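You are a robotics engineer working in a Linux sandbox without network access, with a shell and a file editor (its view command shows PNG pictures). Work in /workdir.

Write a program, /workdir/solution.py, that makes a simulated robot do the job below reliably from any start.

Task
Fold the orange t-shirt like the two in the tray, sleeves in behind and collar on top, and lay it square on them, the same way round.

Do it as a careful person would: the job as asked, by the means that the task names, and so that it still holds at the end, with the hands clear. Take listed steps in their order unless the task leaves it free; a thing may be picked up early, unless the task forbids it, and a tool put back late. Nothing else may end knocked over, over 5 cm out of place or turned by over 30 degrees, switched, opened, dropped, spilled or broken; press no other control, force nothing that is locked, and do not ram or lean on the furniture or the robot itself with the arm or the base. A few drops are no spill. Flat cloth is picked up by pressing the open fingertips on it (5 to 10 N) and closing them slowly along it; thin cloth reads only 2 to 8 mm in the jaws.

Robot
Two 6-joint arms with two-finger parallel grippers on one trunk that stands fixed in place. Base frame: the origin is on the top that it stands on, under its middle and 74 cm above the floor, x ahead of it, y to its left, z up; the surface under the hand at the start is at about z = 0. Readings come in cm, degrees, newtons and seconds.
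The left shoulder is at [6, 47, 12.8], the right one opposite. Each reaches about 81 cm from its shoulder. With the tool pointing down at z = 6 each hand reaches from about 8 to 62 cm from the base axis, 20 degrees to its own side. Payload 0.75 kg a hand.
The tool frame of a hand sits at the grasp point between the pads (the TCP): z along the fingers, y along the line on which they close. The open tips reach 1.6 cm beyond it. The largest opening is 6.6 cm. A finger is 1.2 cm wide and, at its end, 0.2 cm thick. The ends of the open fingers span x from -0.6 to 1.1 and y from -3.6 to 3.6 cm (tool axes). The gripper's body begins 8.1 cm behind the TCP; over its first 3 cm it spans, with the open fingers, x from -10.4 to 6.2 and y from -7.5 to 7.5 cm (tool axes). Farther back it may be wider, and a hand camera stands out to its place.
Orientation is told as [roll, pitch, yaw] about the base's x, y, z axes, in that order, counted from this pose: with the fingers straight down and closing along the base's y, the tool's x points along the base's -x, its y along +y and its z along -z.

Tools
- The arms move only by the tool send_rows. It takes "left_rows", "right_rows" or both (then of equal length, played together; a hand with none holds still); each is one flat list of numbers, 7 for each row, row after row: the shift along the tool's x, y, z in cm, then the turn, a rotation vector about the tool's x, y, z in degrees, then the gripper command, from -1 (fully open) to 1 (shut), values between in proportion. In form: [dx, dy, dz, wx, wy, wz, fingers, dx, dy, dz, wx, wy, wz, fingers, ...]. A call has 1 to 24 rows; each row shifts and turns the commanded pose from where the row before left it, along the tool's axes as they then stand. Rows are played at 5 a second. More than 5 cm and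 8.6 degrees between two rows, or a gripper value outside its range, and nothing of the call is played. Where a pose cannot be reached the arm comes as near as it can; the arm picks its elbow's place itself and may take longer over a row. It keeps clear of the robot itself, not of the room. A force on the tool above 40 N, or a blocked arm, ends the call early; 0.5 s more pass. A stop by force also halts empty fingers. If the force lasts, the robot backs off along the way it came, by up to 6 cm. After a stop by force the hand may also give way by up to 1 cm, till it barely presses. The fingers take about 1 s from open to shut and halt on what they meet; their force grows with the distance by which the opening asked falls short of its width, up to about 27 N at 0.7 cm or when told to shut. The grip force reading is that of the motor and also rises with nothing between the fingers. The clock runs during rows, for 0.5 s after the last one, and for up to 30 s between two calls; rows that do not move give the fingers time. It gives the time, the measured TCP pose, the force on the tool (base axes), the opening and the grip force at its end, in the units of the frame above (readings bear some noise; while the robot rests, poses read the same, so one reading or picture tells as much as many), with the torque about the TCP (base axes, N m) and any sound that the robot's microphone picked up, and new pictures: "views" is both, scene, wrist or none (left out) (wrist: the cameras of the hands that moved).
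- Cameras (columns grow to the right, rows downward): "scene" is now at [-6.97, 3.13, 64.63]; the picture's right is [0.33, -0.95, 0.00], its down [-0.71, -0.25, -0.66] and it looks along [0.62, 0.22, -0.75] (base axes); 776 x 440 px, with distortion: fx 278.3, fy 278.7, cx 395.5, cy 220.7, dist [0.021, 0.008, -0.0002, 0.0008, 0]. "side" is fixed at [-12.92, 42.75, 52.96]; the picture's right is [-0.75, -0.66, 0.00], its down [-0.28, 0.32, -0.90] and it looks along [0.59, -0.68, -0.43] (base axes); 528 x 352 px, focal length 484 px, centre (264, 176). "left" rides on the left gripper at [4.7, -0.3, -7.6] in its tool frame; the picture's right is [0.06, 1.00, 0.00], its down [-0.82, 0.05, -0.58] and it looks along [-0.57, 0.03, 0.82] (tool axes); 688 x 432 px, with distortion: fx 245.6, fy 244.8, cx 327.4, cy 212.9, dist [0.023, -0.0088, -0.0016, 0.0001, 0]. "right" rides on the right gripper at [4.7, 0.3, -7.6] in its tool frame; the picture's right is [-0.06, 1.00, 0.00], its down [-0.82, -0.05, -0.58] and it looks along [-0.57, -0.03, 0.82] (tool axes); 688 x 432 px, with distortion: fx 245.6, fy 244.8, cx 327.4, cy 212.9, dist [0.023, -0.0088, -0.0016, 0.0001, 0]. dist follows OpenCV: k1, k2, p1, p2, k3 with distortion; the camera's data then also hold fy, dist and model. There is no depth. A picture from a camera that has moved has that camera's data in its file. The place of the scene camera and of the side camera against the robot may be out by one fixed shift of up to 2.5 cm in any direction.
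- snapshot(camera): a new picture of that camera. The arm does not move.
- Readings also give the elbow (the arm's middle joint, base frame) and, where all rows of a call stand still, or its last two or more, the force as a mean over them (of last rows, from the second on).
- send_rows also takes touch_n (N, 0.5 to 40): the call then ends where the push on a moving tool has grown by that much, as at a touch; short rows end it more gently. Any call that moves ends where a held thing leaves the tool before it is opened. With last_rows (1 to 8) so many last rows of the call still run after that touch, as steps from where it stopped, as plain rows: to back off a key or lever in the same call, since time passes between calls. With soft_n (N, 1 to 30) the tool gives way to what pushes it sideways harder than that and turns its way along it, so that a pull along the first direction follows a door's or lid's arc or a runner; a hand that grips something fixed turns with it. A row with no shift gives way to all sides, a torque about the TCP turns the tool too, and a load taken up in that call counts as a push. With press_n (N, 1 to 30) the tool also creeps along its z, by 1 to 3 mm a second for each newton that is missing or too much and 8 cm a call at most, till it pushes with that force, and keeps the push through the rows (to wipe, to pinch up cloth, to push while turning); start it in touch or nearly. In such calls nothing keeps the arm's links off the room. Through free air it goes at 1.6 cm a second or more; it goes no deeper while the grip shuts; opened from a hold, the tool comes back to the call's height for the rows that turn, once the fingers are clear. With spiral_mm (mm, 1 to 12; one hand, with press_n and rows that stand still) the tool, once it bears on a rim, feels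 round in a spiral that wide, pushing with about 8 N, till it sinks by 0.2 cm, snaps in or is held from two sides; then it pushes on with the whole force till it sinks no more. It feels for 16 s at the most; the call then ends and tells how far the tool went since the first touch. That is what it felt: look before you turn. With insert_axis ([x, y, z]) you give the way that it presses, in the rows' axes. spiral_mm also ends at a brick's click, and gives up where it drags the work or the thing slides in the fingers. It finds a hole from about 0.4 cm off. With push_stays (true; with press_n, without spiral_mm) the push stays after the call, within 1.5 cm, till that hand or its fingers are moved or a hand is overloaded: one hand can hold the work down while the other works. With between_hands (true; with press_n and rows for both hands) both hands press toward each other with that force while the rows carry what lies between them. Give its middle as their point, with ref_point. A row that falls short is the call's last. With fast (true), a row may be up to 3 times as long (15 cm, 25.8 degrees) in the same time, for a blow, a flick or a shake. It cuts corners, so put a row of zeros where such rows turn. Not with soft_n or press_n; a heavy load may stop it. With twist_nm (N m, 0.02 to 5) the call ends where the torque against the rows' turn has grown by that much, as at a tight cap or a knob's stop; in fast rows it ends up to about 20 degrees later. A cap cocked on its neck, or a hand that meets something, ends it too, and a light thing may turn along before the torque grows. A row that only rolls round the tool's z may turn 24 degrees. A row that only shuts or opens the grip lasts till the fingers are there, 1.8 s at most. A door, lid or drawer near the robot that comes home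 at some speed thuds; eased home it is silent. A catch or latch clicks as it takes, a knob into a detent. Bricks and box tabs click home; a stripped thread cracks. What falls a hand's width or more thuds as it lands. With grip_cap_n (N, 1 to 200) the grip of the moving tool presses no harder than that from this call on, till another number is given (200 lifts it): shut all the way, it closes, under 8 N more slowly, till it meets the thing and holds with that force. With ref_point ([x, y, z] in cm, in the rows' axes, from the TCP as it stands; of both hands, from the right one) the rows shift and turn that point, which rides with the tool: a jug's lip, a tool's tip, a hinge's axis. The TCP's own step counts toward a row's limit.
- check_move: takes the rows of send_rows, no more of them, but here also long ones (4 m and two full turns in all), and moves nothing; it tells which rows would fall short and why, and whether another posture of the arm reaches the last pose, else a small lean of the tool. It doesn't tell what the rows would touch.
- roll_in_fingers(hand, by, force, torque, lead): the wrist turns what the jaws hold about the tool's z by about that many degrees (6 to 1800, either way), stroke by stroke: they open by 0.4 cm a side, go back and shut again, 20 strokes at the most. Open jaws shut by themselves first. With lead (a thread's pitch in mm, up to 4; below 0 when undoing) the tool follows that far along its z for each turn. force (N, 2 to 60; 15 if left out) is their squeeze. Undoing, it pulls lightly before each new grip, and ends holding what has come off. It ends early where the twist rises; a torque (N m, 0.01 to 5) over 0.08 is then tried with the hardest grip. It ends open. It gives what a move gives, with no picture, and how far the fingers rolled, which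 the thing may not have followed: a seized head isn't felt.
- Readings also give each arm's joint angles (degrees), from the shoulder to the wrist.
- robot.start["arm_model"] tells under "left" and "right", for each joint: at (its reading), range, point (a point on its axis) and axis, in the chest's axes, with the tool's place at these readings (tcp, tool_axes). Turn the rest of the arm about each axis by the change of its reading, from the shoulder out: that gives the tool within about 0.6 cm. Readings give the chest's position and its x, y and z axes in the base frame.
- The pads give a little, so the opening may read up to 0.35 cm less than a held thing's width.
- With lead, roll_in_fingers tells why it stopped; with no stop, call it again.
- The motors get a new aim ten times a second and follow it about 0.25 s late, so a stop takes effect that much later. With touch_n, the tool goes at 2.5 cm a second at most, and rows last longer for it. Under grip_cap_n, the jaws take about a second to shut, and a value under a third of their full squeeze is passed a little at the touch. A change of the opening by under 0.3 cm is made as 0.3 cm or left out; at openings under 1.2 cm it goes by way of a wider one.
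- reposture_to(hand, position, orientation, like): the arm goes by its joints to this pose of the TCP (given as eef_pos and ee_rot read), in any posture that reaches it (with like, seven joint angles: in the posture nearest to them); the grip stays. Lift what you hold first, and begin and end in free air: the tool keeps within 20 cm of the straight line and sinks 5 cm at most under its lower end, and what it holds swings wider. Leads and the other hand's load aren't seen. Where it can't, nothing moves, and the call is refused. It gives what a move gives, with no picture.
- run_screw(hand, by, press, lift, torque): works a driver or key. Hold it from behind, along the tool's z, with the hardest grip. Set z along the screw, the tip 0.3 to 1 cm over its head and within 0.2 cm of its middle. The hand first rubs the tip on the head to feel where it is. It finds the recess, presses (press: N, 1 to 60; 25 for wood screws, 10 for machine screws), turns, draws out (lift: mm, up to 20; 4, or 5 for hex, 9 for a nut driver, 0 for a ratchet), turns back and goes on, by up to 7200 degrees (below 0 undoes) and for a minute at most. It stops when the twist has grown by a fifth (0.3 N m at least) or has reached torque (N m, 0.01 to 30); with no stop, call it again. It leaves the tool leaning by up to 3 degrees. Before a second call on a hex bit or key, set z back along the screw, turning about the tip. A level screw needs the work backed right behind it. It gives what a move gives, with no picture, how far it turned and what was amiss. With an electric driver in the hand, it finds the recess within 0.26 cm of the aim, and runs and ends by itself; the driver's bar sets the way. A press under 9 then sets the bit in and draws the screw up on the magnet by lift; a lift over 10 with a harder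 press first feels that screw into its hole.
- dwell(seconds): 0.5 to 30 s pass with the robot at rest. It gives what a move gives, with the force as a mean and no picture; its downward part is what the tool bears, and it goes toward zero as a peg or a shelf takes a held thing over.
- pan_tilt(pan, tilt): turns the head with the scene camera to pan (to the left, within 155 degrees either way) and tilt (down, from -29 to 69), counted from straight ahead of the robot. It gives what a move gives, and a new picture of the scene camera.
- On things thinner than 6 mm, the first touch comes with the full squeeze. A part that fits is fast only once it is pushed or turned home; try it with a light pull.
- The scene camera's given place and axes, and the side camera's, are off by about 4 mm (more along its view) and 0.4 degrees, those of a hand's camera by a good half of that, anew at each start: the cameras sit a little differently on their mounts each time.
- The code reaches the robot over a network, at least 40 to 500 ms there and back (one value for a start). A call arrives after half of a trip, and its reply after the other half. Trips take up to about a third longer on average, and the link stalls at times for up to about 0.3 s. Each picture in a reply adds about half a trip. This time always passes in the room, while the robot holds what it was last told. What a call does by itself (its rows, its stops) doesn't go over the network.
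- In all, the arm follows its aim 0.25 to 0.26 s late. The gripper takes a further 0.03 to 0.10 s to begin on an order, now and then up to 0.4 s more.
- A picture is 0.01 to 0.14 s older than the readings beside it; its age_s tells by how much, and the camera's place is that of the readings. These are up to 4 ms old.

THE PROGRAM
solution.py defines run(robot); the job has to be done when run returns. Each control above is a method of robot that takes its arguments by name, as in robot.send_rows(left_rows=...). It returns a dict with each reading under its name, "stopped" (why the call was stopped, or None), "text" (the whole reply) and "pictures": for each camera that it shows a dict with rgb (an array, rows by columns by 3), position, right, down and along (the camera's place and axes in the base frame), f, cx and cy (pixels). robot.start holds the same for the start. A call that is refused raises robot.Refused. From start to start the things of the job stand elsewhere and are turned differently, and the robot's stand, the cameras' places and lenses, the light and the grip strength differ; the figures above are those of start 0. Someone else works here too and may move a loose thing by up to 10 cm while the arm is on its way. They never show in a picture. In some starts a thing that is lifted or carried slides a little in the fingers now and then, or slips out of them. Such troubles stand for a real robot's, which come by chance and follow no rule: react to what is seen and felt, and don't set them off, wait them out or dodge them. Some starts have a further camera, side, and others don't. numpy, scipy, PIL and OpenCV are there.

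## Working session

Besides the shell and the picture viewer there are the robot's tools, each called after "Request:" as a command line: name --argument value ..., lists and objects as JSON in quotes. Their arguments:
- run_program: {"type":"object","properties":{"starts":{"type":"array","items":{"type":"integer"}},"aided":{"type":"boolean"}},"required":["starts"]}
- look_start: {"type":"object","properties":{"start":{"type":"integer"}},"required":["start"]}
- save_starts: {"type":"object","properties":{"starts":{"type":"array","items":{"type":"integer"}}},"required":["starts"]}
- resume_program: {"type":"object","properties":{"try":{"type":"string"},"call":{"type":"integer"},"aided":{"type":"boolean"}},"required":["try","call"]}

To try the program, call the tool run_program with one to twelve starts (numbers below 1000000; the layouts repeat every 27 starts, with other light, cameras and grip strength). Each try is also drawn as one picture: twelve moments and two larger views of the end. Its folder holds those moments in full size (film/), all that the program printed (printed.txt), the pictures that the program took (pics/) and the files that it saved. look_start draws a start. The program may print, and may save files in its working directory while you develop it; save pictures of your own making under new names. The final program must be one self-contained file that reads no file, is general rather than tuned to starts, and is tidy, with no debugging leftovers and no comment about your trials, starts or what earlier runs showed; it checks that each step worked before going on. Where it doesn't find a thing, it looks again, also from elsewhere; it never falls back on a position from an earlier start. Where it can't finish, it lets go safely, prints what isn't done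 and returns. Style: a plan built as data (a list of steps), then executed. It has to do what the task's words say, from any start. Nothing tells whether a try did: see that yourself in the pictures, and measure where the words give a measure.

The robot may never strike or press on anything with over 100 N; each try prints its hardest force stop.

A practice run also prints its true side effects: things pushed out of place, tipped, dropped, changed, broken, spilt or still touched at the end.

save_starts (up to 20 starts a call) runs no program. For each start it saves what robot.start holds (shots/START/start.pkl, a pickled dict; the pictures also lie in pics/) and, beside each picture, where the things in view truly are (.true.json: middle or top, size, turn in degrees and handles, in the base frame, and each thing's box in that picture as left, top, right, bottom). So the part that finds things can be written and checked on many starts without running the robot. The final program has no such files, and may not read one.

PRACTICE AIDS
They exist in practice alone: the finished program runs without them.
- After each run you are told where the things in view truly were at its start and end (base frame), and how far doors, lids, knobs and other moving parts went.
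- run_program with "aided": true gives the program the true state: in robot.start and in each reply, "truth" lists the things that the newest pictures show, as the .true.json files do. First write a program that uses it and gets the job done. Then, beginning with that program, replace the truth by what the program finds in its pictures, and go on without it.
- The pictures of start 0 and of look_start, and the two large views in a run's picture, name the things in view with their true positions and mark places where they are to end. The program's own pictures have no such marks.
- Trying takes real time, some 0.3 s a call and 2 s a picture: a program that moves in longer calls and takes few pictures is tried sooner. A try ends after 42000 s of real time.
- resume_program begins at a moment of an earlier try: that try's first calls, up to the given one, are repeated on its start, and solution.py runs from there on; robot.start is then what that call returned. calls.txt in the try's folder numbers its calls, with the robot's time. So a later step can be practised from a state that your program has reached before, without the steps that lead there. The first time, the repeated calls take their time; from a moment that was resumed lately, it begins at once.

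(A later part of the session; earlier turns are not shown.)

```bash
cd /workdir; python3 -c "
import pickle,json,numpy as np
for i in range(40):
    s=pickle.load(open(f'shots/{i}/start.pkl','rb'))
    t={x['name']:x for x in json.load(open(f'shots/{i}/pics/000_scene.true.json'))['things']}
    o=t['orange t-shirt'];g=t['folded green t-shirt'];b=t['folded blue t-shirt'];tr=t.get('ironing tray',{'centre':[],'yaw':0})
    oc=np.array(o['own_corners'])[:,:2]
    print(i,o['centre'],'neck',o['neck'],'d',[round(float(np.linalg.norm(oc[a]-oc[c])),1) for a,c in((0,1),(1,2),(2,3),(3,0))],'a',round(float(np.degrees(np.arctan2(*(oc[3]-oc[2])[::-1])))),'|',g['centre'],g['size'][:2],g['yaw'],b['centre'][:2],b['yaw'],tr['centre'][:2],tr['yaw'], [k for k in t if 'shirt' not in k])
for i in range(40):
    s=pickle.load(open(f'shots/{i}/start.pkl','rb'))
    p=s['pictures'];print(i,p['scene']['position'],p['scene']['rgb'].shape[:2],p['scene']['f'],s['head pan, tilt'],p['left']['rgb'].shape[:2],p['left']['f'],s['arm_model']['left']['point'][0],s['left_eef_pos'],s['right_eef_pos'], p['side']['position'] if 'side' in p else '')
"
```

```text
0 [31.6, -2.0, 3.4] neck [31.8, -5.3, 6.2] d [6.6, 7.1, 17.2, 6.0] a 93 | [35.6, 38.9, 3.5] [18.9, 22.9] 86.0 [34.6, 38.9] 84.0 [36.3, 38.4] 85.0 ['ironing tray']
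1 [26.5, -2.3, 3.4] neck [28.0, -5.2, 6.2] d [6.7, 7.1, 17.3, 6.0] a 119 | [33.9, 35.4, 3.5] [18.9, 22.9] 93.0 [32.7, 34.4] 90.0 [34.6, 35.0] 92.0 ['ironing tray']
2 [35.4, -10.6, 3.4] neck [35.8, -13.9, 6.2] d [6.7, 7.0, 17.3, 6.1] a 98 | [35.9, 30.4, 3.5] [18.9, 22.9] 90.0 [34.9, 30.5] 88.0 [36.6, 29.9] 89.0 ['ironing tray']
3 [7.7, -22.7, 3.4] neck [7.4, -26.0, 6.2] d [6.6, 7.1, 17.3, 6.1] a 85 | [27.9, 8.6, 3.5] [18.9, 22.9] 34.0 [27.0, 9.1] 31.0 [] 0 []
4 [32.2, 1.9, 3.4] neck [33.4, -1.2, 6.2] d [6.7, 7.1, 17.3, 6.1] a 113 | [33.0, 36.9, 3.5] [18.9, 22.9] 100.0 [31.9, 35.8] 98.0 [33.7, 36.6] 99.0 ['ironing tray']
5 [38.2, 10.7, 3.4] neck [38.9, 7.4, 6.2] d [6.6, 7.2, 17.3, 6.1] a 104 | [39.9, 44.2, 3.5] [18.9, 22.9] 90.0 [38.9, 44.3] 87.0 [40.6, 43.8] 89.0 ['ironing tray']
6 [27.5, 0.1, 3.4] neck [28.6, -3.0, 6.2] d [6.6, 7.1, 17.3, 6.0] a 109 | [36.2, 35.8, 3.5] [18.9, 22.9] 83.0 [35.2, 36.0] 81.0 [36.8, 35.3] 82.0 ['ironing tray']
7 [31.3, 2.3, 3.4] neck [32.6, -0.8, 6.2] d [6.6, 7.1, 17.3, 6.1] a 113 | [36.1, 44.7, 3.5] [18.9, 22.9] 100.0 [35.0, 43.5] 97.0 [36.8, 44.4] 98.0 ['ironing tray']
8 [26.8, -15.5, 3.4] neck [28.2, -18.5, 6.2] d [6.7, 7.1, 17.4, 6.1] a 114 | [35.6, 29.0, 3.5] [18.9, 22.9] 108.0 [34.8, 28.3] 106.0 [36.4, 28.8] 107.0 ['ironing tray']
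9 [39.3, -2.4, 3.4] neck [40.5, -5.4, 6.2] d [6.6, 7.2, 17.3, 6.0] a 112 | [34.8, 41.9, 3.5] [18.9, 22.9] 78.0 [33.8, 41.8] 75.0 [35.3, 41.3] 77.0 ['ironing tray']
10 [28.3, -14.4, 3.4] neck [28.2, -17.7, 6.2] d [6.7, 7.1, 17.3, 6.1] a 90 | [31.0, 26.4, 3.5] [18.9, 22.9] 76.0 [30.0, 26.4] 73.0 [31.5, 25.8] 74.0 ['ironing tray']
11 [36.3, 11.9, 3.4] neck [36.5, 8.6, 6.2] d [6.6, 7.1, 17.3, 6.2] a 93 | [34.4, 44.5, 3.5] [18.9, 22.9] 102.0 [33.3, 43.6] 99.0 [35.2, 44.2] 101.0 ['ironing tray']
12 [37.8, -5.2, 3.4] neck [37.9, -8.5, 6.2] d [6.7, 7.1, 17.3, 6.1] a 91 | [30.9, 37.5, 3.5] [18.9, 22.9] 89.0 [29.9, 37.6] 87.0 [31.6, 37.0] 88.0 ['ironing tray']
13 [37.4, -10.7, 3.4] neck [40.7, -10.8, 6.2] d [6.7, 7.1, 17.3, 6.0] a 179 | [13.1, 22.6, 3.5] [18.9, 22.9] 136.0 [12.7, 21.5] 134.0 [14.0, 22.7] 135.0 ['ironing tray']
14 [29.4, -11.2, 3.4] neck [30.0, -14.5, 6.2] d [6.6, 7.1, 17.4, 6.0] a 102 | [29.8, 31.5, 3.5] [18.9, 22.9] 107.0 [28.9, 30.2] 105.0 [30.6, 31.2] 106.0 ['ironing tray']
15 [33.1, -7.6, 3.4] neck [34.8, -10.4, 6.2] d [6.7, 7.1, 17.3, 6.1] a 122 | [29.7, 30.1, 3.5] [18.9, 22.9] 84.0 [28.7, 30.4] 81.0 [30.3, 29.6] 82.0 ['ironing tray']
16 [29.7, 3.9, 3.4] neck [30.2, 0.6, 6.2] d [6.6, 7.1, 17.3, 6.1] a 99 | [35.4, 38.5, 3.5] [18.9, 22.9] 95.0 [34.5, 38.0] 92.0 [36.2, 38.1] 93.0 ['ironing tray']
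17 [37.2, -8.1, 3.4] neck [39.5, -10.5, 6.2] d [6.7, 7.1, 17.3, 6.1] a 135 | [38.5, 32.0, 3.5] [18.9, 22.9] 96.0 [37.3, 31.3] 94.0 [39.2, 31.6] 95.0 ['ironing tray']
18 [38.4, 5.5, 3.4] neck [38.8, 2.2, 6.2] d [6.6, 7.1, 17.3, 6.0] a 97 | [46.4, 38.9, 3.5] [18.9, 22.9] 73.0 [45.4, 39.2] 71.0 [46.9, 38.2] 72.0 ['ironing tray']
19 [32.4, -3.8, 3.4] neck [34.2, -6.6, 6.2] d [6.7, 7.1, 17.3, 6.1] a 124 | [37.4, 36.4, 3.5] [18.9, 22.9] 89.0 [36.3, 36.7] 86.0 [38.0, 35.9] 88.0 ['ironing tray']
20 [26.4, -1.1, 3.4] neck [28.6, -3.6, 6.2] d [6.6, 7.0, 17.2, 6.0] a 131 | [35.1, 37.6, 3.5] [18.9, 22.9] 80.0 [34.2, 38.0] 78.0 [35.7, 37.0] 79.0 ['ironing tray']
21 [31.9, -0.5, 3.4] neck [32.5, -3.7, 6.2] d [6.7, 7.1, 17.3, 6.0] a 101 | [32.2, 32.8, 3.5] [18.9, 22.9] 81.0 [31.3, 33.1] 78.0 [32.8, 32.2] 79.0 ['ironing tray']
22 [30.0, -5.0, 3.4] neck [29.7, -8.3, 6.2] d [6.7, 7.1, 17.3, 6.0] a 85 | [37.9, 32.7, 3.5] [18.9, 22.9] 100.0 [36.8, 31.7] 97.0 [38.7, 32.4] 99.0 ['ironing tray']
23 [23.1, -1.7, 3.4] neck [24.0, -4.8, 6.2] d [6.7, 7.1, 17.4, 6.1] a 107 | [32.7, 32.8, 3.5] [18.9, 22.9] 74.0 [31.7, 33.1] 71.0 [33.2, 32.2] 72.0 ['ironing tray']
24 [35.6, 0.0, 3.4] neck [37.6, -2.7, 6.2] d [6.7, 7.1, 17.2, 6.0] a 127 | [36.5, 41.3, 3.5] [18.9, 22.9] 106.0 [35.5, 40.0] 103.0 [37.2, 41.0] 104.0 ['ironing tray']
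25 [33.0, 1.2, 3.4] neck [33.2, -2.1, 6.2] d [6.6, 7.2, 17.3, 6.0] a 96 | [33.1, 45.3, 3.5] [18.9, 22.9] 91.0 [32.1, 45.0] 88.0 [33.8, 44.8] 90.0 ['ironing tray']
26 [15.1, 15.2, 3.4] neck [15.4, 18.5, 6.2] d [6.7, 7.1, 17.3, 6.1] a -94 | [8.0, -23.8, 3.5] [18.9, 22.9] -92.0 [9.0, -23.4] -94.0 [7.3, -23.3] -93.0 ['ironing tray']
27 [31.6, -2.0, 3.4] neck [31.8, -5.3, 6.2] d [6.6, 7.1, 17.2, 6.0] a 93 | [35.6, 38.9, 3.5] [18.9, 22.9] 86.0 [34.6, 38.9] 84.0 [36.3, 38.4] 85.0 ['ironing tray']
28 [26.5, -2.3, 3.4] neck [28.0, -5.2, 6.2] d [6.7, 7.1, 17.3, 6.0] a 119 | [33.9, 35.4, 3.5] [18.9, 22.9] 93.0 [32.7, 34.4] 90.0 [34.6, 35.0] 92.0 ['ironing tray']
29 [35.4, -10.6, 3.4] neck [35.8, -13.9, 6.2] d [6.7, 7.0, 17.3, 6.1] a 98 | [35.9, 30.4, 3.5] [18.9, 22.9] 90.0 [34.9, 30.5] 88.0 [36.6, 29.9] 89.0 ['ironing tray']
30 [7.7, -22.7, 3.4] neck [7.4, -26.0, 6.2] d [6.6, 7.1, 17.3, 6.1] a 85 | [27.9, 8.6, 3.5] [18.9, 22.9] 34.0 [27.0, 9.1] 31.0 [] 0 []
31 [32.2, 1.9, 3.4] neck [33.4, -1.2, 6.2] d [6.7, 7.1, 17.3, 6.1] a 113 | [33.0, 37.0, 3.5] [18.9, 22.9] 100.0 [31.9, 35.8] 98.0 [33.7, 36.6] 99.0 ['ironing tray']
32 [38.2, 10.7, 3.4] neck [38.9, 7.4, 6.2] d [6.6, 7.2, 17.3, 6.1] a 104 | [39.9, 44.2, 3.5] [18.9, 22.9] 90.0 [38.9, 44.3] 87.0 [40.6, 43.8] 89.0 ['ironing tray']
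33 [27.5, 0.1, 3.4] neck [28.6, -3.0, 6.2] d [6.6, 7.1, 17.3, 6.0] a 109 | [36.2, 35.8, 3.5] [18.9, 22.9] 83.0 [35.2, 36.0] 81.0 [36.8, 35.3] 82.0 ['ironing tray']
34 [31.3, 2.3, 3.4] neck [32.6, -0.8, 6.2] d [6.6, 7.1, 17.3, 6.1] a 113 | [36.1, 44.7, 3.5] [18.9, 22.9] 100.0 [35.0, 43.5] 97.0 [36.8, 44.4] 98.0 ['ironing tray']
35 [26.8, -15.5, 3.4] neck [28.2, -18.5, 6.2] d [6.7, 7.1, 17.4, 6.1] a 114 | [35.6, 29.0, 3.5] [18.9, 22.9] 108.0 [34.8, 28.3] 106.0 [36.4, 28.8] 107.0 ['ironing tray']
36 [39.3, -2.4, 3.4] neck [40.5, -5.4, 6.2] d [6.6, 7.2, 17.3, 6.0] a 112 | [34.8, 41.9, 3.5] [18.9, 22.9] 78.0 [33.8, 41.8] 75.0 [35.3, 41.3] 77.0 ['ironing tray']
37 [28.3, -14.4, 3.4] neck [28.2, -17.7, 6.2] d [6.7, 7.1, 17.3, 6.1] a 90 | [31.0, 26.4, 3.5] [18.9, 22.9] 76.0 [30.0, 26.4] 73.0 [31.5, 25.8] 74.0 ['ironing tray']
38 [36.3, 11.9, 3.4] neck [36.5, 8.6, 6.2] d [6.6, 7.1, 17.2, 6.1] a 93 | [34.4, 44.5, 3.5] [18.9, 22.9] 102.0 [33.3, 43.6] 99.0 [35.2, 44.2] 101.0 ['ironing tray']
39 [37.8, -5.2, 3.4] neck [37.9, -8.5, 6.2] d [6.7, 7.1, 17.3, 6.1] a 91 | [30.9, 37.5, 3.5] [18.9, 22.9] 89.0 [29.9, 37.6] 87.0 [31.6, 37.0] 88.0 ['ironing tray']
0 [-6.97  3.13 64.63] (440, 776) 278.3 [19.1, 48.6] (432, 688) 245.6 [6.0, 47.0, -4.8] [33.14, 12.59, 24.27] [31.41, -16.38, 24.24] [-12.92  42.75  52.96]
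1 [-8.76  1.16 62.35] (440, 776) 291.2 [9.1, 64.0] (432, 688) 245.6 [6.0, 47.0, -4.8] [34.8, 6.87, 24.16] [34.61, -23.61, 24.39] [74.92 -9.62 55.14]
2 [-8.11 -2.82 63.26] (440, 776) 301.4 [-19.7, 57.4] (432, 688) 245.6 [6.0, 47.0, -4.8] [28.92, 2.84, 24.13] [28.91, -20.62, 29.43] [ 68.8  -35.21  62.69]
3 [-10.18  -5.27  62.78] (440, 776) 311.6 [-42.2, 60.8] (432, 688) 245.6 [6.0, 47.0, -4.8] [39.53, 47.02, 20.4] [28.71, -34.26, 36.74] [89.71 11.3  83.38]
4 [-7.22  0.29 63.69] (440, 776) 313.9 [1.9, 54.5] (432, 688) 245.6 [6.0, 47.0, -4.8] [27.64, 8.95, 28.78] [31.67, -15.85, 26.47] [-7.67 31.93 69.06]
5 [-6.31  1.65 65.01] (440, 776) 276.9 [9.6, 46.4] (432, 688) 245.6 [6.0, 47.0, -4.8] [30.9, 17.39, 29.29] [33.26, -12.38, 26.33] [84.49 -2.69 52.72]
6 [-7.76  0.35 63.13] (440, 776) 274.1 [2.5, 58.2] (432, 688) 245.6 [6.0, 47.0, -4.8] [28.49, 5.73, 26.86] [30.76, -17.64, 24.25] [95.55  8.52 85.82]
7 [-7.47 -0.4  63.43] (440, 776) 280.7 [-2.7, 56.2] (432, 688) 245.6 [6.0, 47.0, -4.8] [34.63, 23.53, 24.31] [28.17, -6.92, 26.77] [77.11 -2.44 52.48]
8 [-8.76 -0.58 62.29] (440, 776) 312.2 [-4.6, 64.5] (432, 688) 245.6 [6.0, 47.0, -4.8] [28.92, 2.82, 24.07] [27.42, -22.4, 31.79] [ 65.48 -34.66  57.02]
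9 [-6.76 -1.01 64.29] (440, 776) 294.2 [-6.2, 50.7] (432, 688) 245.6 [6.0, 47.0, -4.8] [32.26, 14.78, 26.38] [32.19, -14.85, 28.56] [  0.8  -37.14  69.53]
10 [-8.59  0.62 62.42] (440, 776) 302.6 [4.7, 63.5] (432, 688) 245.6 [6.0, 47.0, -4.8] [39.61, 46.96, 23.83] [41.6, -40.8, 24.29] [107.64 -59.84  88.33]
11 [-8.01  2.78 63.34] (440, 776) 347.9 [19.2, 56.8] (432, 688) 245.6 [6.0, 47.0, -4.8] [30.6, 17.94, 29.75] [34.35, -8.55, 24.08] [77.3  22.47 55.08]
12 [-7.98 -2.41 63.25] (440, 776) 352.2 [-16.7, 57.4] (432, 688) 245.6 [6.0, 47.0, -4.8] [34.27, 9.17, 24.19] [30.29, -18.42, 24.25] [99.46 -5.11 86.33]
13 [-7.48 -0.35 63.41] (440, 776) 277.4 [-2.3, 56.4] (432, 688) 245.6 [6.0, 47.0, -4.8] [34.3, 9.21, 24.2] [30.78, -17.57, 24.26] [97.37 -9.86 92.18]
14 [-8.78  0.6  62.28] (440, 776) 330.5 [4.8, 64.6] (432, 688) 245.6 [6.0, 47.0, -4.8] [35.25, 4.71, 24.51] [34.79, -23.26, 24.26] [75.2  -9.99 55.54]
15 [-7.48 -4.31 64.62] (440, 776) 358.0 [-26.8, 48.7] (432, 688) 245.6 [6.0, 47.0, -4.8] [34.7, 7.4, 24.15] [27.26, -22.69, 30.84] [ -6.95 -49.45  60.46]
16 [-7.09 -1.94 64.06] (440, 776) 277.5 [-12.3, 52.1] (432, 688) 245.6 [6.0, 47.0, -4.8] [31.68, 15.98, 24.27] [27.35, -9.68, 27.76] [57.64 24.41 70.16]
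17 [-7.91 -3.87 63.91] (440, 776) 263.7 [-25.6, 53.1] (432, 688) 245.6 [6.0, 47.0, -4.8] [34.42, 8.55, 24.21] [33.1, -25.65, 26.68] [ 67.29 -43.85  53.67]
18 [-6.07 -2.16 65.52] (440, 776) 279.1 [-12.3, 43.4] (432, 688) 245.6 [6.0, 47.0, -4.8] [31.48, 16.32, 28.8] [32.56, -14.04, 24.24] [-10.48  41.76  56.41]
19 [-6.3   0.99 64.88] (440, 776) 276.7 [5.8, 47.1] (432, 688) 245.6 [6.0, 47.0, -4.8] [31.03, 17.15, 28.33] [33.34, -11.99, 24.11] [ 0.39 31.22 72.05]
20 [-9.33  1.2  61.93] (440, 776) 276.4 [10.3, 67.4] (432, 688) 245.6 [6.0, 47.0, -4.8] [31.28, 16.65, 26.79] [33.3, -12.13, 24.2] [ 1.04 37.17 70.59]
21 [-7.63  0.24 63.27] (440, 776) 321.6 [1.7, 57.3] (432, 688) 245.6 [6.0, 47.0, -4.8] [34.69, 7.61, 24.19] [31.69, -15.92, 27.92] [-9.   33.31 67.72]
22 [-7.42 -2.68 63.92] (440, 776) 348.4 [-17.3, 53.0] (432, 688) 245.6 [6.0, 47.0, -4.8] [34.51, 8.16, 24.22] [28.79, -20.72, 29.1] [61.26 -9.4  69.32]
23 [-9.53  0.96 61.78] (440, 776) 302.9 [8.5, 68.8] (432, 688) 245.6 [6.0, 47.0, -4.8] [28.95, 2.25, 24.15] [29.07, -20.24, 27.47] [69.53 -1.65 53.54]
24 [-7.49 -0.35 63.41] (440, 776) 300.6 [-2.3, 56.4] (432, 688) 245.6 [6.0, 47.0, -4.8] [31.93, 15.52, 24.28] [32.67, -13.69, 24.19] [ 68.84 -27.02  61.55]
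25 [-7.79 -0.69 63.14] (440, 776) 338.5 [-4.8, 58.2] (432, 688) 245.6 [6.0, 47.0, -4.8] [32.06, 15.21, 27.71] [33.58, -11.36, 24.16] [ 70.2  -14.94  59.47]
26 [-11.48   4.73  61.78] (440, 776) 269.0 [46.3, 68.8] (432, 688) 245.6 [6.0, 47.0, -4.8] [26.24, 36.82, 32.6] [39.53, -47.02, 20.39] [90.76 -2.12 74.65]
27 [-7.17 -2.72 64.22] (440, 776) 350.0 [-17.1, 51.1] (432, 688) 245.6 [6.0, 47.0, -4.8] [33.62, 11.25, 24.26] [31.36, -16.47, 24.27] [ 69.59 -30.02  51.93]
28 [-7.95  1.09 63.02] (440, 776) 364.2 [7.7, 59.0] (432, 688) 245.6 [6.0, 47.0, -4.8] [34.31, 8.95, 24.18] [30.8, -17.57, 24.33] [-3.32 43.61 57.74]
29 [-6.150e+00 -4.000e-02  6.503e+01] (440, 776) 285.8 [-0.2, 46.2] (432, 688) 245.6 [6.0, 47.0, -4.8] [34.39, 8.53, 24.16] [34.53, -23.69, 24.35] [ -7.01 -45.21  58.89]
30 [-10.46  -5.05  62.47] (440, 776) 297.4 [-42.4, 63.0] (432, 688) 245.6 [6.0, 47.0, -4.8] [39.5, 47.04, 20.38] [25.88, -38.94, 37.33] [ 97.31 -36.85  64.88]
31 [-7.65 -1.14 63.31] (440, 776) 339.6 [-7.8, 57.0] (432, 688) 245.6 [6.0, 47.0, -4.8] [33.9, 10.47, 24.2] [31.04, -17.04, 24.24] [71.03 53.63 84.81]
32 [-7.04  1.45 64.01] (440, 776) 333.2 [9.2, 52.4] (432, 688) 245.6 [6.0, 47.0, -4.8] [34.81, 23.2, 24.31] [33.93, -10.17, 24.2] [ 58.99 -41.06  51.94]
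33 [-7.94 -1.46 63.09] (440, 776) 283.6 [-10.2, 58.6] (432, 688) 245.6 [6.0, 47.0, -4.8] [33.09, 12.93, 26.8] [31.5, -16.3, 29.28] [ 74.39 -15.54  55.54]
34 [-7.07  0.77 63.89] (440, 776) 334.3 [4.9, 53.2] (432, 688) 245.6 [6.0, 47.0, -4.8] [35.1, 22.84, 24.32] [33.91, -10.19, 24.19] [77.17 -1.75 52.9 ]
35 [-8.75 -3.44 62.93] (440, 776) 341.7 [-25.4, 59.7] (432, 688) 245.6 [6.0, 47.0, -4.8] [29.03, 1.38, 24.04] [31.46, -32.36, 24.32] [ 70.96 -36.04  54.27]
36 [-7.5   0.95 63.45] (440, 776) 357.0 [6.4, 56.1] (432, 688) 245.6 [6.0, 47.0, -4.8] [33.21, 12.45, 24.23] [31.8, -15.62, 24.21] [78.55  4.54 57.89]
37 [-6.16 -0.54 65.04] (440, 776) 279.5 [-3.2, 46.2] (432, 688) 245.6 [6.0, 47.0, -4.8] [28.97, 2.11, 24.07] [37.36, -46.29, 28.87] [ 57.98 -60.98  70.  ]
38 [-7.46  4.15 64.54] (440, 776) 351.4 [26.0, 49.1] (432, 688) 245.6 [6.0, 47.0, -4.8] [32.74, 26.12, 28.07] [33.91, -10.24, 24.09] [74.27  2.78 62.06]
39 [-6.35 -0.26 64.76] (440, 776) 310.7 [-1.5, 47.9] (432, 688) 245.6 [6.0, 47.0, -4.8] [34.44, 8.53, 24.17] [34.44, -23.73, 26.58] [ 76.15 -22.23  57.32]
```

View /workdir/runs/003_start26/pics/000_scene.png

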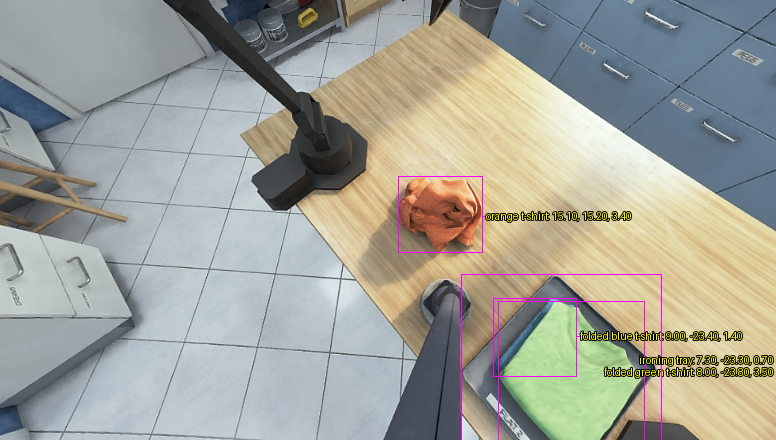

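View /workdir/runs/004_start3/pics/000_scene.png

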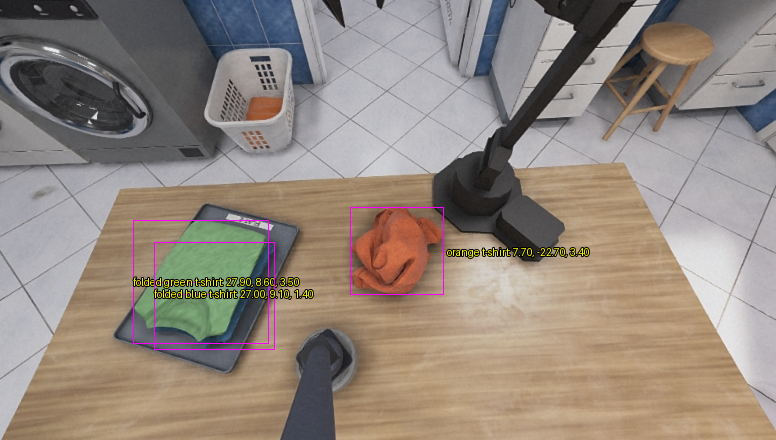

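```bash
mkdir -p /workdir/dev; cd /workdir; cat > dev/lib0.py <<'EOF'
import numpy as np, cv2, time, pickle, json
from scipy.spatial.transform import Rotation as Rot
R0=np.diag([-1.,1,-1])
def rpy2R(rpy): return Rot.from_euler('xyz',rpy,degrees=True).as_matrix()@R0
def R2rpy(R): return Rot.from_matrix(R@R0).as_euler('xyz',degrees=True)
class Bot:
    def __init__(s,robot,grip=None):
        s.r=robot; s.last=robot.start; s.n=0
        s.cmd={h:s.pose(h) for h in('left','right')}
        s.g=grip or {h:(-1 if s.last[h+'_gripper_width']>3 else 1) for h in('left','right')}
        s.t0=time.time(); s.log=[]
    def pose(s,h): return np.array(s.last[h+'_eef_pos'],float),rpy2R(s.last[h+'_ee_rot'])
    def note(s,tag,r):
        s.last=r
        print(f"[{tag}] t={r['time_s']} wall={time.time()-s.t0:.1f} stop={r['stopped']}")
        for h in('left','right'):
            if h+'_eef_pos' in r: print('   ',h,r[h+'_eef_pos'],r[h+'_ee_rot'],'cmd',np.round(s.cmd[h][0],2),'F',r[h+'_wrist_force'],'w',r[h+'_gripper_width'],r[h+'_grasp_force'],r[h+'_joint angles'])
        for t in r.get('truth',[]) or []:
            if isinstance(t,dict) and 'orange' in t.get('name',''): print('    truth',{k:v for k,v in t.items() if k!='box'})
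        s.log.append((tag,{k:v for k,v in r.items()}))
    def rows(s,h,path,n):
        p,R=s.cmd[h]; out=[]
        for q,Q,g in path:
            out.append(list(R.T@(q-p))+list(Rot.from_matrix(R.T@Q).as_rotvec(degrees=True))+[g]); p,R=q,Q
        return out,(p,R)
    def move(s,tag='',step=4.5,n=None,hold=0,**kw):
        tg={h:kw.pop(h) for h in('left','right') if h in kw}
        N=1; T={}
        for h,t in tg.items():
            p,R=s.cmd[h]
            q=np.array(t[0],float) if t[0] is not None else p
            Q=R if len(t)<2 or t[1] is None else (rpy2R(t[1]) if np.ndim(t[1])==1 else t[1])
            g=s.g[h] if len(t)<3 or t[2] is None else t[2]
            rv=Rot.from_matrix(R.T@Q).as_rotvec()
            N=max(N,int(np.ceil(np.linalg.norm(q-p)/step)),int(np.ceil(np.degrees(np.linalg.norm(rv))/(24 if kw.get('fast') else 8.2))))
            T[h]=(p,R,q,rv,s.g[h],g)
        N=max(N,n or 1)
        paths={h:[(p+(q-p)*a,R@Rot.from_rotvec(rv*a).as_matrix(),g0+(g-g0)*a) for a in list(np.arange(1,N+1)/N)+[1]*hold] for h,(p,R,q,rv,g0,g) in T.items()}
        return s.play(tag,paths,**kw)
    def play(s,tag,paths,**kw):
        N=len(next(iter(paths.values())))
        views=kw.pop('views',None)
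        for i in range(0,N,24):
            a=dict(kw)
            for h,pa in paths.items():
                rows,s.cmd[h]=s.rows(h,pa[i:i+24],0); s.g[h]=pa[i:i+24][-1][2]
                a[h+'_rows']=[float(x) for r in rows for x in r]
            if views and i+24>=N: a['views']=views
            r=s.r.send_rows(**a); s.note(tag,r)
            if r['stopped']:
                print(r['text'])
                for h in paths: s.cmd[h]=s.pose(h)
                break
        return r
    def snap(s,cam,tag=''):
        r=s.r.snapshot(camera=cam); s.log.append((tag,r)); print('[snap]',cam,f'wall={time.time()-s.t0:.1f}',r.get('time_s'))
        for t in r.get('truth',[]) or []:
            if isinstance(t,dict) and 'orange' in t.get('name',''): print('    truth',{k:v for k,v in t.items() if k!='box'})
        return r
    def save(s,name='log.pkl'): pickle.dump(s.log,open(name,'wb'))
EOF
cat > dev/e1.py <<'EOF'
def run(robot):
    b=Bot(robot)
    print(robot.start.get('truth'))
    r=robot.pan_tilt(pan=0,tilt=60); b.note('pan',r); print(r['text'])
    b.move('look',left=([38,38,20],[0,25,0]),right=([34,-2,22],[0,25,0]),views='both')
    print(b.last['text'])
    b.move('pre',right=([31.8,-5.3,14],[0,0,0]),left=([35,30,30],[0,0,0]),views='both')
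    b.move('down',right=([31.8,-5.3,4],[0,0,0]),step=2,views='wrist')
    b.move('close',right=(None,None,1),n=5,hold=2)
    b.move('lift',right=([31.8,-5.3,30],[0,0,0]),views='both')
    b.snap('side')
    b.move('lift',right=([31.8,-5.3,55],[60,0,0]),views='both')
    b.snap('side')
    b.save()
EOF
cat dev/lib0.py dev/e1.py > solution.py
```

```text
(no output)
```

Request:
run_program --starts '[0]' --aided true

```text
start 0: the program ran to its end; ended at 18 s after 9 calls; force stops 0; side effects: wash tee is still touched; picture: runs/005_start0/film.png
truly, at the start (base frame, cm): orange t-shirt middle [31.6, -2.0, 3.4], its own corners (two of the hem, then the upper outer ends) [[34.9, 1.8, 0.1], [32.6, -4.4, 0.1], [31.4, -11.4, 0.1], [30.4, 5.8, 0.1]], the middle of its top edge [31.8, -5.3, 6.2], 18% lying open; folded green t-shirt middle [35.6, 38.9, 3.5], turned 86.0 degrees; folded blue t-shirt middle [34.6, 38.9, 1.4], turned 84.0 degrees; ironing tray middle [36.3, 38.4, 0.7], turned 85.0 degrees
truly, at the end (base frame, cm): orange t-shirt middle [27.6, -5.8, 32.3], its own corners (two of the hem, then the upper outer ends) [[24.4, 0.7, 13.3], [26.8, -5.0, 12.0], [35.4, -9.7, 30.3], [24.8, -11.4, 30.1]], the middle of its top edge [27.9, -7.6, 50.6], 13% lying open; folded green t-shirt middle [35.6, 38.9, 3.5], turned 86.0 degrees; folded blue t-shirt middle [34.6, 38.9, 1.4], turned 84.0 degrees; ironing tray middle [36.3, 38.4, 0.7], turned 85.0 degrees
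] cmd [35. 30. 30.] F [0.3, 0.8, -4.2] w 6.6 0.0 [38.9, -1.7, 0.0, 79.1, -2.1, 101.3, 38.4]
    right [33.08, -8.79, 4.73] [0.7, -6.7, -0.1] cmd [31.8 -5.3  4. ] F [-2.1, -0.2, 2.3] w 0.12 27.4 [56.9, 25.3, 0.0, 90.0, -6.0, 60.6, 59.6]
    truth {'name': 'orange t-shirt', 'centre': [31.9, -2.7, 2.7], 'corners': [[39.9, -8.2, 1.0], [30.1, 9.3, 0.8], [24.1, 2.1, 1.1], [29.2, -13.3, 0.8]], 'top_z': 9.1, 'own_corners': [[34.9, 1.8, 0.1], [33.0, -4.7, 0.1], [31.3, -11.5, 0.1], [30.2, 6.1, 0.1]], 'lies_open': 0.18, 'neck': [32.6, -6.5, 2.8]}
[lift] t=13.8 wall=52.7 stop=None
    left [33.54, 25.67, 29.58] [0.7, -2.4, -0.1] cmd [35. 30. 30.] F [0.0, -0.6, -3.4] w 6.6 0.1 [38.9, -1.7, 0.0, 79.1, -2.1, 101.3, 38.4]
    right [30.08, -9.42, 29.99] [0.5, -6.4, -0.2] cmd [31.8 -5.3 30. ] F [-5.2, -8.2, -7.1] w 0.12 27.1 [59.7, 18.7, 0.0, 50.7, -5.4, 106.9, 58.1]
    truth {'name': 'orange t-shirt', 'centre': [31.4, -7.5, 9.7], 'corners': [[41.1, -4.7, 1.2], [34.0, 5.0, 0.7], [21.9, -12.3, 4.2], [33.4, -19.3, 5.2]], 'top_z': 28.9, 'own_corners': [[34.7, 1.7, 0.2], [32.9, -5.3, 0.2], [34.8, -18.9, 5.8], [23.2, -11.7, 5.8]], 'lies_open': 0.18, 'neck': [30.3, -11.6, 26.4]}
[snap] side wall=56.3 None
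    truth {'name': 'orange t-shirt', 'centre': [31.5, -7.0, 9.7], 'corners': [[41.1, -4.7, 1.2], [34.1, 5.1, 1.5], [22.5, -7.1, 5.5], [32.3, -17.5, 9.4]], 'top_z': 29.0, 'own_corners': [[34.8, 1.7, 0.2], [32.9, -5.3, 0.2], [33.7, -16.8, 4.9], [25.1, -10.0, 5.5]], 'lies_open': 0.17, 'neck': [30.3, -11.6, 26.4]}
[lift] t=17.1 wall=70.3 stop=None
    left [33.54, 25.67, 29.58] [0.7, -2.4, -0.1] cmd [35. 30. 30.] F [1.4, 0.4, -2.2] w 6.6 0.1 [38.9, -1.7, 0.0, 79.1, -2.1, 101.3, 38.4]
    right [27.91, -8.71, 53.85] [58.4, -5.6, 0.2] cmd [31.8 -5.3 55. ] F [-0.9, -0.7, -4.8] w 0.12 26.9 [45.4, 8.0, 0.0, 33.2, 34.4, 88.3, 57.5]
    truth {'name': 'orange t-shirt', 'centre': [28.1, -5.5, 32.0], 'corners': [[35.9, -9.9, 33.3], [35.0, 3.1, 16.3], [21.3, -0.4, 20.4], [22.7, -12.1, 29.9]], 'top_z': 53.0, 'own_corners': [[24.2, 0.8, 13.0], [27.6, -4.5, 11.7], [36.2, -8.5, 30.0], [25.9, -11.4, 29.8]], 'lies_open': 0.14, 'neck': [28.1, -7.5, 50.3]}
[snap] side wall=74.1 None
    truth {'name': 'orange t-shirt', 'centre': [26.9, -6.2, 32.3], 'corners': [[35.2, -1.4, 16.0], [21.4, 0.7, 20.9], [19.6, -10.9, 30.7], [34.0, -12.0, 34.7]], 'top_z': 53.4, 'own_corners': [[24.2, 0.7, 13.3], [25.3, -5.4, 12.1], [34.6, -10.7, 30.2], [23.1, -11.1, 30.3]], 'lies_open': 0.13, 'neck': [27.9, -7.5, 50.5]}
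```

```bash
cd /workdir; ls -R runs/005_start0; cat runs/005_start0/calls.txt; cut -c1-260 runs/005_start0/printed.txt | head -90
```

```text
runs/005_start0:
calls.txt
film
film.png
log.pkl
pics
printed.txt
solution.py

runs/005_start0/film:
00_0s.png
01_1s.png
02_1s.png
03_4s.png
04_6s.png
05_6s.png
06_12s.png
07_12s.png
08_14s.png
09_17s.png
10_17s.png
11_18s.png

runs/005_start0/pics:
000_left.json
000_left.png
000_right.json
000_right.png
000_scene.json
000_scene.png
000_side.json
000_side.png
001_scene.json
001_scene.png
002_left.json
002_left.png
002_right.json
002_right.png
002_scene.json
002_scene.png
003_left.json
003_left.png
003_right.json
003_right.png
003_scene.json
003_scene.png
004_right.json
004_right.png
007_right.json
007_right.png
007_scene.json
007_scene.png
008_side.json
008_side.png
009_right.json
009_right.png
009_scene.json
009_scene.png
010_side.json
010_side.png
1 1.4 s pan_tilt
2 3.6 s send_rows
3 5.8 s send_rows
4 8.3 s send_rows
5 11.8 s send_rows
6 13.8 s send_rows
7 14.5 s snapshot
8 17.1 s send_rows
9 17.8 s snapshot
[{'name': 'orange t-shirt', 'centre': [31.6, -2.0, 3.4], 'corners': [[40.0, -6.9, 0.2], [30.5, 8.7, 0.7], [24.2, 3.3, 4.3], [29.1, -12.5, 1.0]], 'top_z': 11.3, 'own_corners': [[34.9, 1.8, 0.1], [32.6, -4.4, 0.1], [31.4, -11.4, 0.1], [30.4, 5.8, 0.1]], 'lies_op
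[pan] t=1.4 wall=1.6 stop=None
    left [33.16, 12.61, 24.27] [0.6, 0.3, 0.0] cmd [33.14 12.59 24.27] F [-2.2, 3.7, -2.4] w 6.6 0.0 [51.8, 16.9, 0.0, 64.6, -0.1, 99.2, 51.6]
    right [31.42, -16.37, 24.24] [-0.6, 0.5, 0.0] cmd [ 31.41 -16.38  24.24] F [-0.5, -0.2, -0.6] w 6.6 0.1 [50.3, 8.2, 0.0, 76.9, 0.0, 95.7, 50.3]
    truth {'name': 'orange t-shirt', 'centre': [31.6, -2.0, 3.4], 'corners': [[40.0, -6.9, 0.2], [30.5, 8.7, 0.7], [24.2, 3.3, 4.3], [29.1, -12.5, 1.0]], 'top_z': 11.3, 'own_corners': [[34.9, 1.8, 0.1], [32.6, -4.4, 0.1], [31.4, -11.4, 0.1], [30.4, 5.8, 0.1]],
time_s: 1.4
left_eef_pos: [33.16, 12.61, 24.27]
left_ee_rot: [0.6, 0.3, 0.0]
left_wrist_force: [-2.2, 3.7, -2.4]
left_torque: [-0.18, -0.09, 0.0]
left_gripper_width: 6.6
left_grasp_force: 0.0
left_joint angles: [51.8, 16.9, 0.0, 64.6, -0.1, 99.2, 51.6]
left_elbow: [14.89, 35.71, 39.81]
right_eef_pos: [31.42, -16.37, 24.24]
right_ee_rot: [-0.6, 0.5, 0.0]
right_wrist_force: [-0.5, -0.2, -0.6]
right_torque: [0.03, -0.01, 0.0]
right_gripper_width: 6.6
right_grasp_force: 0.1
right_joint angles: [50.3, 8.2, 0.0, 76.9, 0.0, 95.7, 50.3]
right_elbow: [12.5, -39.2, 41.59]
chest position: [-0.01, -0.01, 12.81]
chest axes: [[1.0, 0.0, 0.0], [0.0, 1.0, 0.0], [0.0, 0.0, 1.0]]
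head pan, tilt: [0.0, 60.0]
[look] t=3.6 wall=4.0 stop=None
    left [37.53, 33.51, 20.58] [-0.5, 20.6, -0.3] cmd [38. 38. 20.] F [3.3, -2.3, 2.1] w 6.6 0.0 [19.1, 9.6, 0.0, 84.4, 7.3, 105.3, 19.6]
    right [33.33, -5.85, 22.65] [0.1, 18.7, -0.1] cmd [34. -2. 22.] F [-6.2, -8.2, -3.4] w 6.6 0.0 [50.6, 46.6, 0.0, 18.9, 17.8, 125.2, 59.7]
    truth {'name': 'orange t-shirt', 'centre': [31.6, -2.0, 3.4], 'corners': [[40.0, -6.9, 0.2], [30.5, 8.7, 0.7], [24.2, 3.3, 4.3], [29.1, -12.5, 1.0]], 'top_z': 11.3, 'own_corners': [[34.9, 1.8, 0.1], [32.6, -4.4, 0.1], [31.4, -11.4, 0.1], [30.4, 5.8, 0.1]],
time_s: 3.6
left_eef_pos: [37.53, 33.51, 20.58]
left_ee_rot: [-0.5, 20.6, -0.3]
left_wrist_force: [3.3, -2.3, 2.1]
left_torque: [-0.09, -0.23, 0.05]
left_gripper_width: 6.6
left_grasp_force: 0.0
left_joint angles: [19.1, 9.6, 0.0, 84.4, 7.3, 105.3, 19.6]
left_elbow: [16.3, 43.4, 41.4]
right_eef_pos: [33.33, -5.85, 22.65]
right_ee_rot: [0.1, 18.7, -0.1]
right_wrist_force: [-6.2, -8.2, -3.4]
right_torque: [0.09, -0.1, -0.05]
right_gripper_width: 6.6
right_grasp_force: 0.0
right_joint angles: [50.6, 46.6, 0.0, 18.9, 17.8, 125.2, 59.7]
right_elbow: [22.41, -26.99, 29.1]
right hand out of reach, approached as far as the arm can: row 5 (row 5: joint 5 at its end (1 is at the shoulder); short by 1.5 cm and 2.0 degrees)
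left joints allow a turn about the tool's z of: [190.0, -150.0]
right joints allow a turn about the tool's z of: [110.0, -230.0]
chest position: [-0.01, -0.01, 12.81]
chest axes: [[1.0, 0.0, 0.0], [0.0, 1.0, 0.0], [0.0, 0.0, 1.0]]
head pan, tilt: [0.0, 60.0]
[pre] t=5.8 wall=6.4 stop=None
    left [33.54, 25.77, 29.44] [0.7, -2.1, 0.0] cmd [35. 30. 30.] F [0.6, -1.0, -3.3] w 6.6 0.1 [38.7, -1.7, 0.0, 79.3, -1.9, 101.3, 38.2]
    right [31.98, -8.91, 13.3] [-1.3, -5.1, -0.1] cmd [31.8 -5.3 14. ] F [6.1, 9.1, 1.4] w 6.6 0.1 [57.9, 20.5, 0.0, 80.4, -5.1, 77.6, 59.0]
    truth {'name': 'orange t-shirt', 'centre': [31.6, -2.0, 3.4], 'corners': [[40.0, -6.9, 0.2], [30.5, 8.7, 0.7], [24.2, 3.3, 4.3], [29.1, -12.5, 1.0]], 'top_z': 11.3, 'own_corners': [[34.9, 1.8, 0.1], [32.6, -4.4, 0.1], [31.4, -11.4, 0.1], [30.4, 5.8, 0.1]],
[down] t=8.3 wall=14.2 stop=None
    left [33.54, 25.68, 29.58] [0.7, -2.4, -0.1] cmd [35. 30. 30.] F [0.7, 0.5, -2.9] w 6.6 0.1 [38.9, -1.7, 0.0, 79.1, -2.1, 101.3, 38.4]
    right [33.01, -8.76, 4.97] [0.5, -6.7, 0.1] cmd [31.8 -5.3  4. ] F [1.7, 1.6, 3.4] w 6.6 0.0 [57.0, 25.2, 0.0, 89.6, -6.0, 61.3, 59.5]
    truth {'name': 'orange t-shirt', 'centre': [31.9, -2.3, 2.7], 'corners': [[40.2, -7.0, 1.2], [30.4, 9.0, 0.8], [23.6, 0.8, 0.7], [29.2, -13.1, 1.0]], 'top_z': 9.3, 'own_corners': [[34.9, 1.8, 0.1], [33.0, -4.7, 0.1], [31.3, -11.5, 0.1], [30.3, 6.0, 0.1]], 
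[close] t=11.8 wall=39.5 stop=None
    left [33.54, 25.68, 29.58] [0.7, -2.4, -0.1] cmd [35. 30. 30.] F [0.3, 0.8, -4.2] w 6.6 0.0 [38.9, -1.7, 0.0, 79.1, -2.1, 101.3, 38.4]
    right [33.08, -8.79, 4.73] [0.7, -6.7, -0.1] cmd [31.8 -5.3  4. ] F [-2.1, -0.2, 2.3] w 0.12 27.4 [56.9, 25.3, 0.0, 90.0, -6.0, 60.6, 59.6]
    truth {'name': 'orange t-shirt', 'centre': [31.9, -2.7, 2.7], 'corners': [[39.9, -8.2, 1.0], [30.1, 9.3, 0.8], [24.1, 2.1, 1.1], [29.2, -13.3, 0.8]], 'top_z': 9.1, 'own_corners': [[34.9, 1.8, 0.1], [33.0, -4.7, 0.1], [31.3, -11.5, 0.1], [30.2, 6.1, 0.1]], 
[lift] t=13.8 wall=52.7 stop=None
    left [33.54, 25.67, 29.58] [0.7, -2.4, -0.1] cmd [35. 30. 30.] F [0.0, -0.6, -3.4] w 6.6 0.1 [38.9, -1.7, 0.0, 79.1, -2.1, 101.3, 38.4]
    right [30.08, -9.42, 29.99] [0.5, -6.4, -0.2] cmd [31.8 -5.3 30. ] F [-5.2, -8.2, -7.1] w 0.12 27.1 [59.7, 18.7, 0.0, 50.7, -5.4, 106.9, 58.1]
    truth {'name': 'orange t-shirt', 'centre': [31.4, -7.5, 9.7], 'corners': [[41.1, -4.7, 1.2], [34.0, 5.0, 0.7], [21.9, -12.3, 4.2], [33.4, -19.3, 5.2]], 'top_z': 28.9, 'own_corners': [[34.7, 1.7, 0.2], [32.9, -5.3, 0.2], [34.8, -18.9, 5.8], [23.2, -11.7, 5.
[snap] side wall=56.3 None
    truth {'name': 'orange t-shirt', 'centre': [31.5, -7.0, 9.7], 'corners': [[41.1, -4.7, 1.2], [34.1, 5.1, 1.5], [22.5, -7.1, 5.5], [32.3, -17.5, 9.4]], 'top_z': 29.0, 'own_corners': [[34.8, 1.7, 0.2], [32.9, -5.3, 0.2], [33.7, -16.8, 4.9], [25.1, -10.0, 5.5
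[lift] t=17.1 wall=70.3 stop=None
    left [33.54, 25.67, 29.58] [0.7, -2.4, -0.1] cmd [35. 30. 30.] F [1.4, 0.4, -2.2] w 6.6 0.1 [38.9, -1.7, 0.0, 79.1, -2.1, 101.3, 38.4]
    right [27.91, -8.71, 53.85] [58.4, -5.6, 0.2] cmd [31.8 -5.3 55. ] F [-0.9, -0.7, -4.8] w 0.12 26.9 [45.4, 8.0, 0.0, 33.2, 34.4, 88.3, 57.5]
    truth {'name': 'orange t-shirt', 'centre': [28.1, -5.5, 32.0], 'corners': [[35.9, -9.9, 33.3], [35.0, 3.1, 16.3], [21.3, -0.4, 20.4], [22.7, -12.1, 29.9]], 'top_z': 53.0, 'own_corners': [[24.2, 0.8, 13.0], [27.6, -4.5, 11.7], [36.2, -8.5, 30.0], [25.9, -11
[snap] side wall=74.1 None
    truth {'name': 'orange t-shirt', 'centre': [26.9, -6.2, 32.3], 'corners': [[35.2, -1.4, 16.0], [21.4, 0.7, 20.9], [19.6, -10.9, 30.7], [34.0, -12.0, 34.7]], 'top_z': 53.4, 'own_corners': [[24.2, 0.7, 13.3], [25.3, -5.4, 12.1], [34.6, -10.7, 30.2], [23.1, -
```

View /workdir/runs/005_start0/film.png

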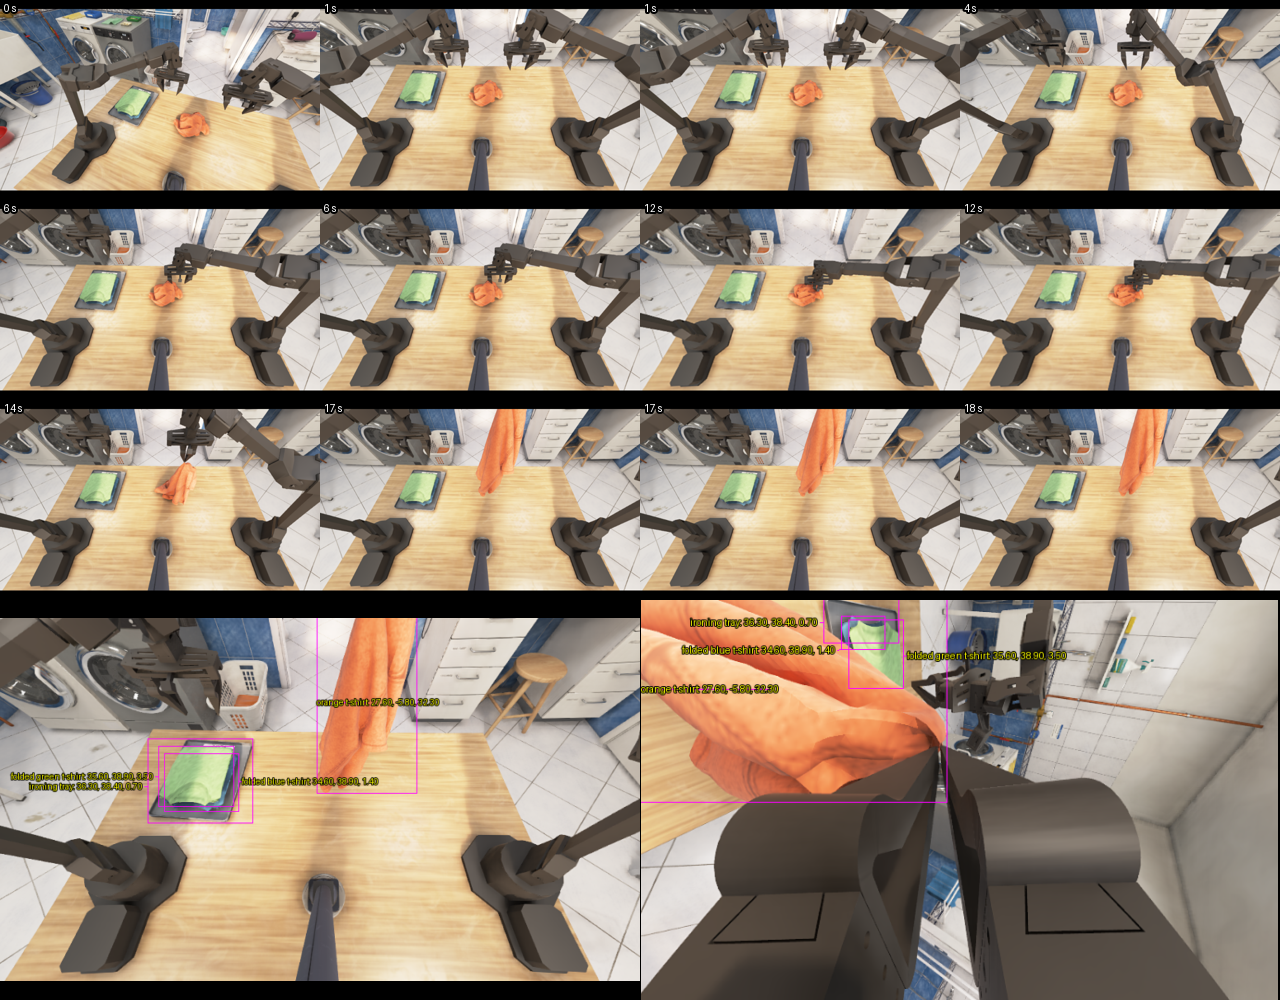

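```bash
cd /workdir; cat > dev/mont.py <<'EOF'
import sys,cv2,numpy as np,os
def mont(files,out,cols=2,w=None):
    ims=[cv2.imread(f) if isinstance(f,str) else f for f in files]
    W=w or max(i.shape[1] for i in ims)
    ims=[cv2.resize(i,(W,int(round(i.shape[0]*W/i.shape[1]))),interpolation=cv2.INTER_AREA if W<i.shape[1] else cv2.INTER_CUBIC) for i in ims]
    H=max(i.shape[0] for i in ims)
    rows=(len(ims)+cols-1)//cols
    c=np.zeros((rows*H,cols*W,3),np.uint8)
    for k,(i,f) in enumerate(zip(ims,files)):
        y,x=k//cols*H,k%cols*W
        c[y:y+i.shape[0],x:x+W]=i
        if isinstance(f,str):
            cv2.putText(c,os.path.basename(f)[:-4],(x+4,y+16),0,0.55,(0,0,0),3);cv2.putText(c,os.path.basename(f)[:-4],(x+4,y+16),0,0.55,(0,255,255),1)
    cv2.imwrite(out,c)
if __name__=='__main__':
    mont(sys.argv[4:],sys.argv[1],int(sys.argv[2]),int(sys.argv[3]))
EOF
cd runs/005_start0/pics; python3 /workdir/dev/mont.py /workdir/tmp/a.png 2 900 002_left.png 002_right.png 003_right.png 004_right.png 007_right.png 010_side.png
```

```text
(no output)
```

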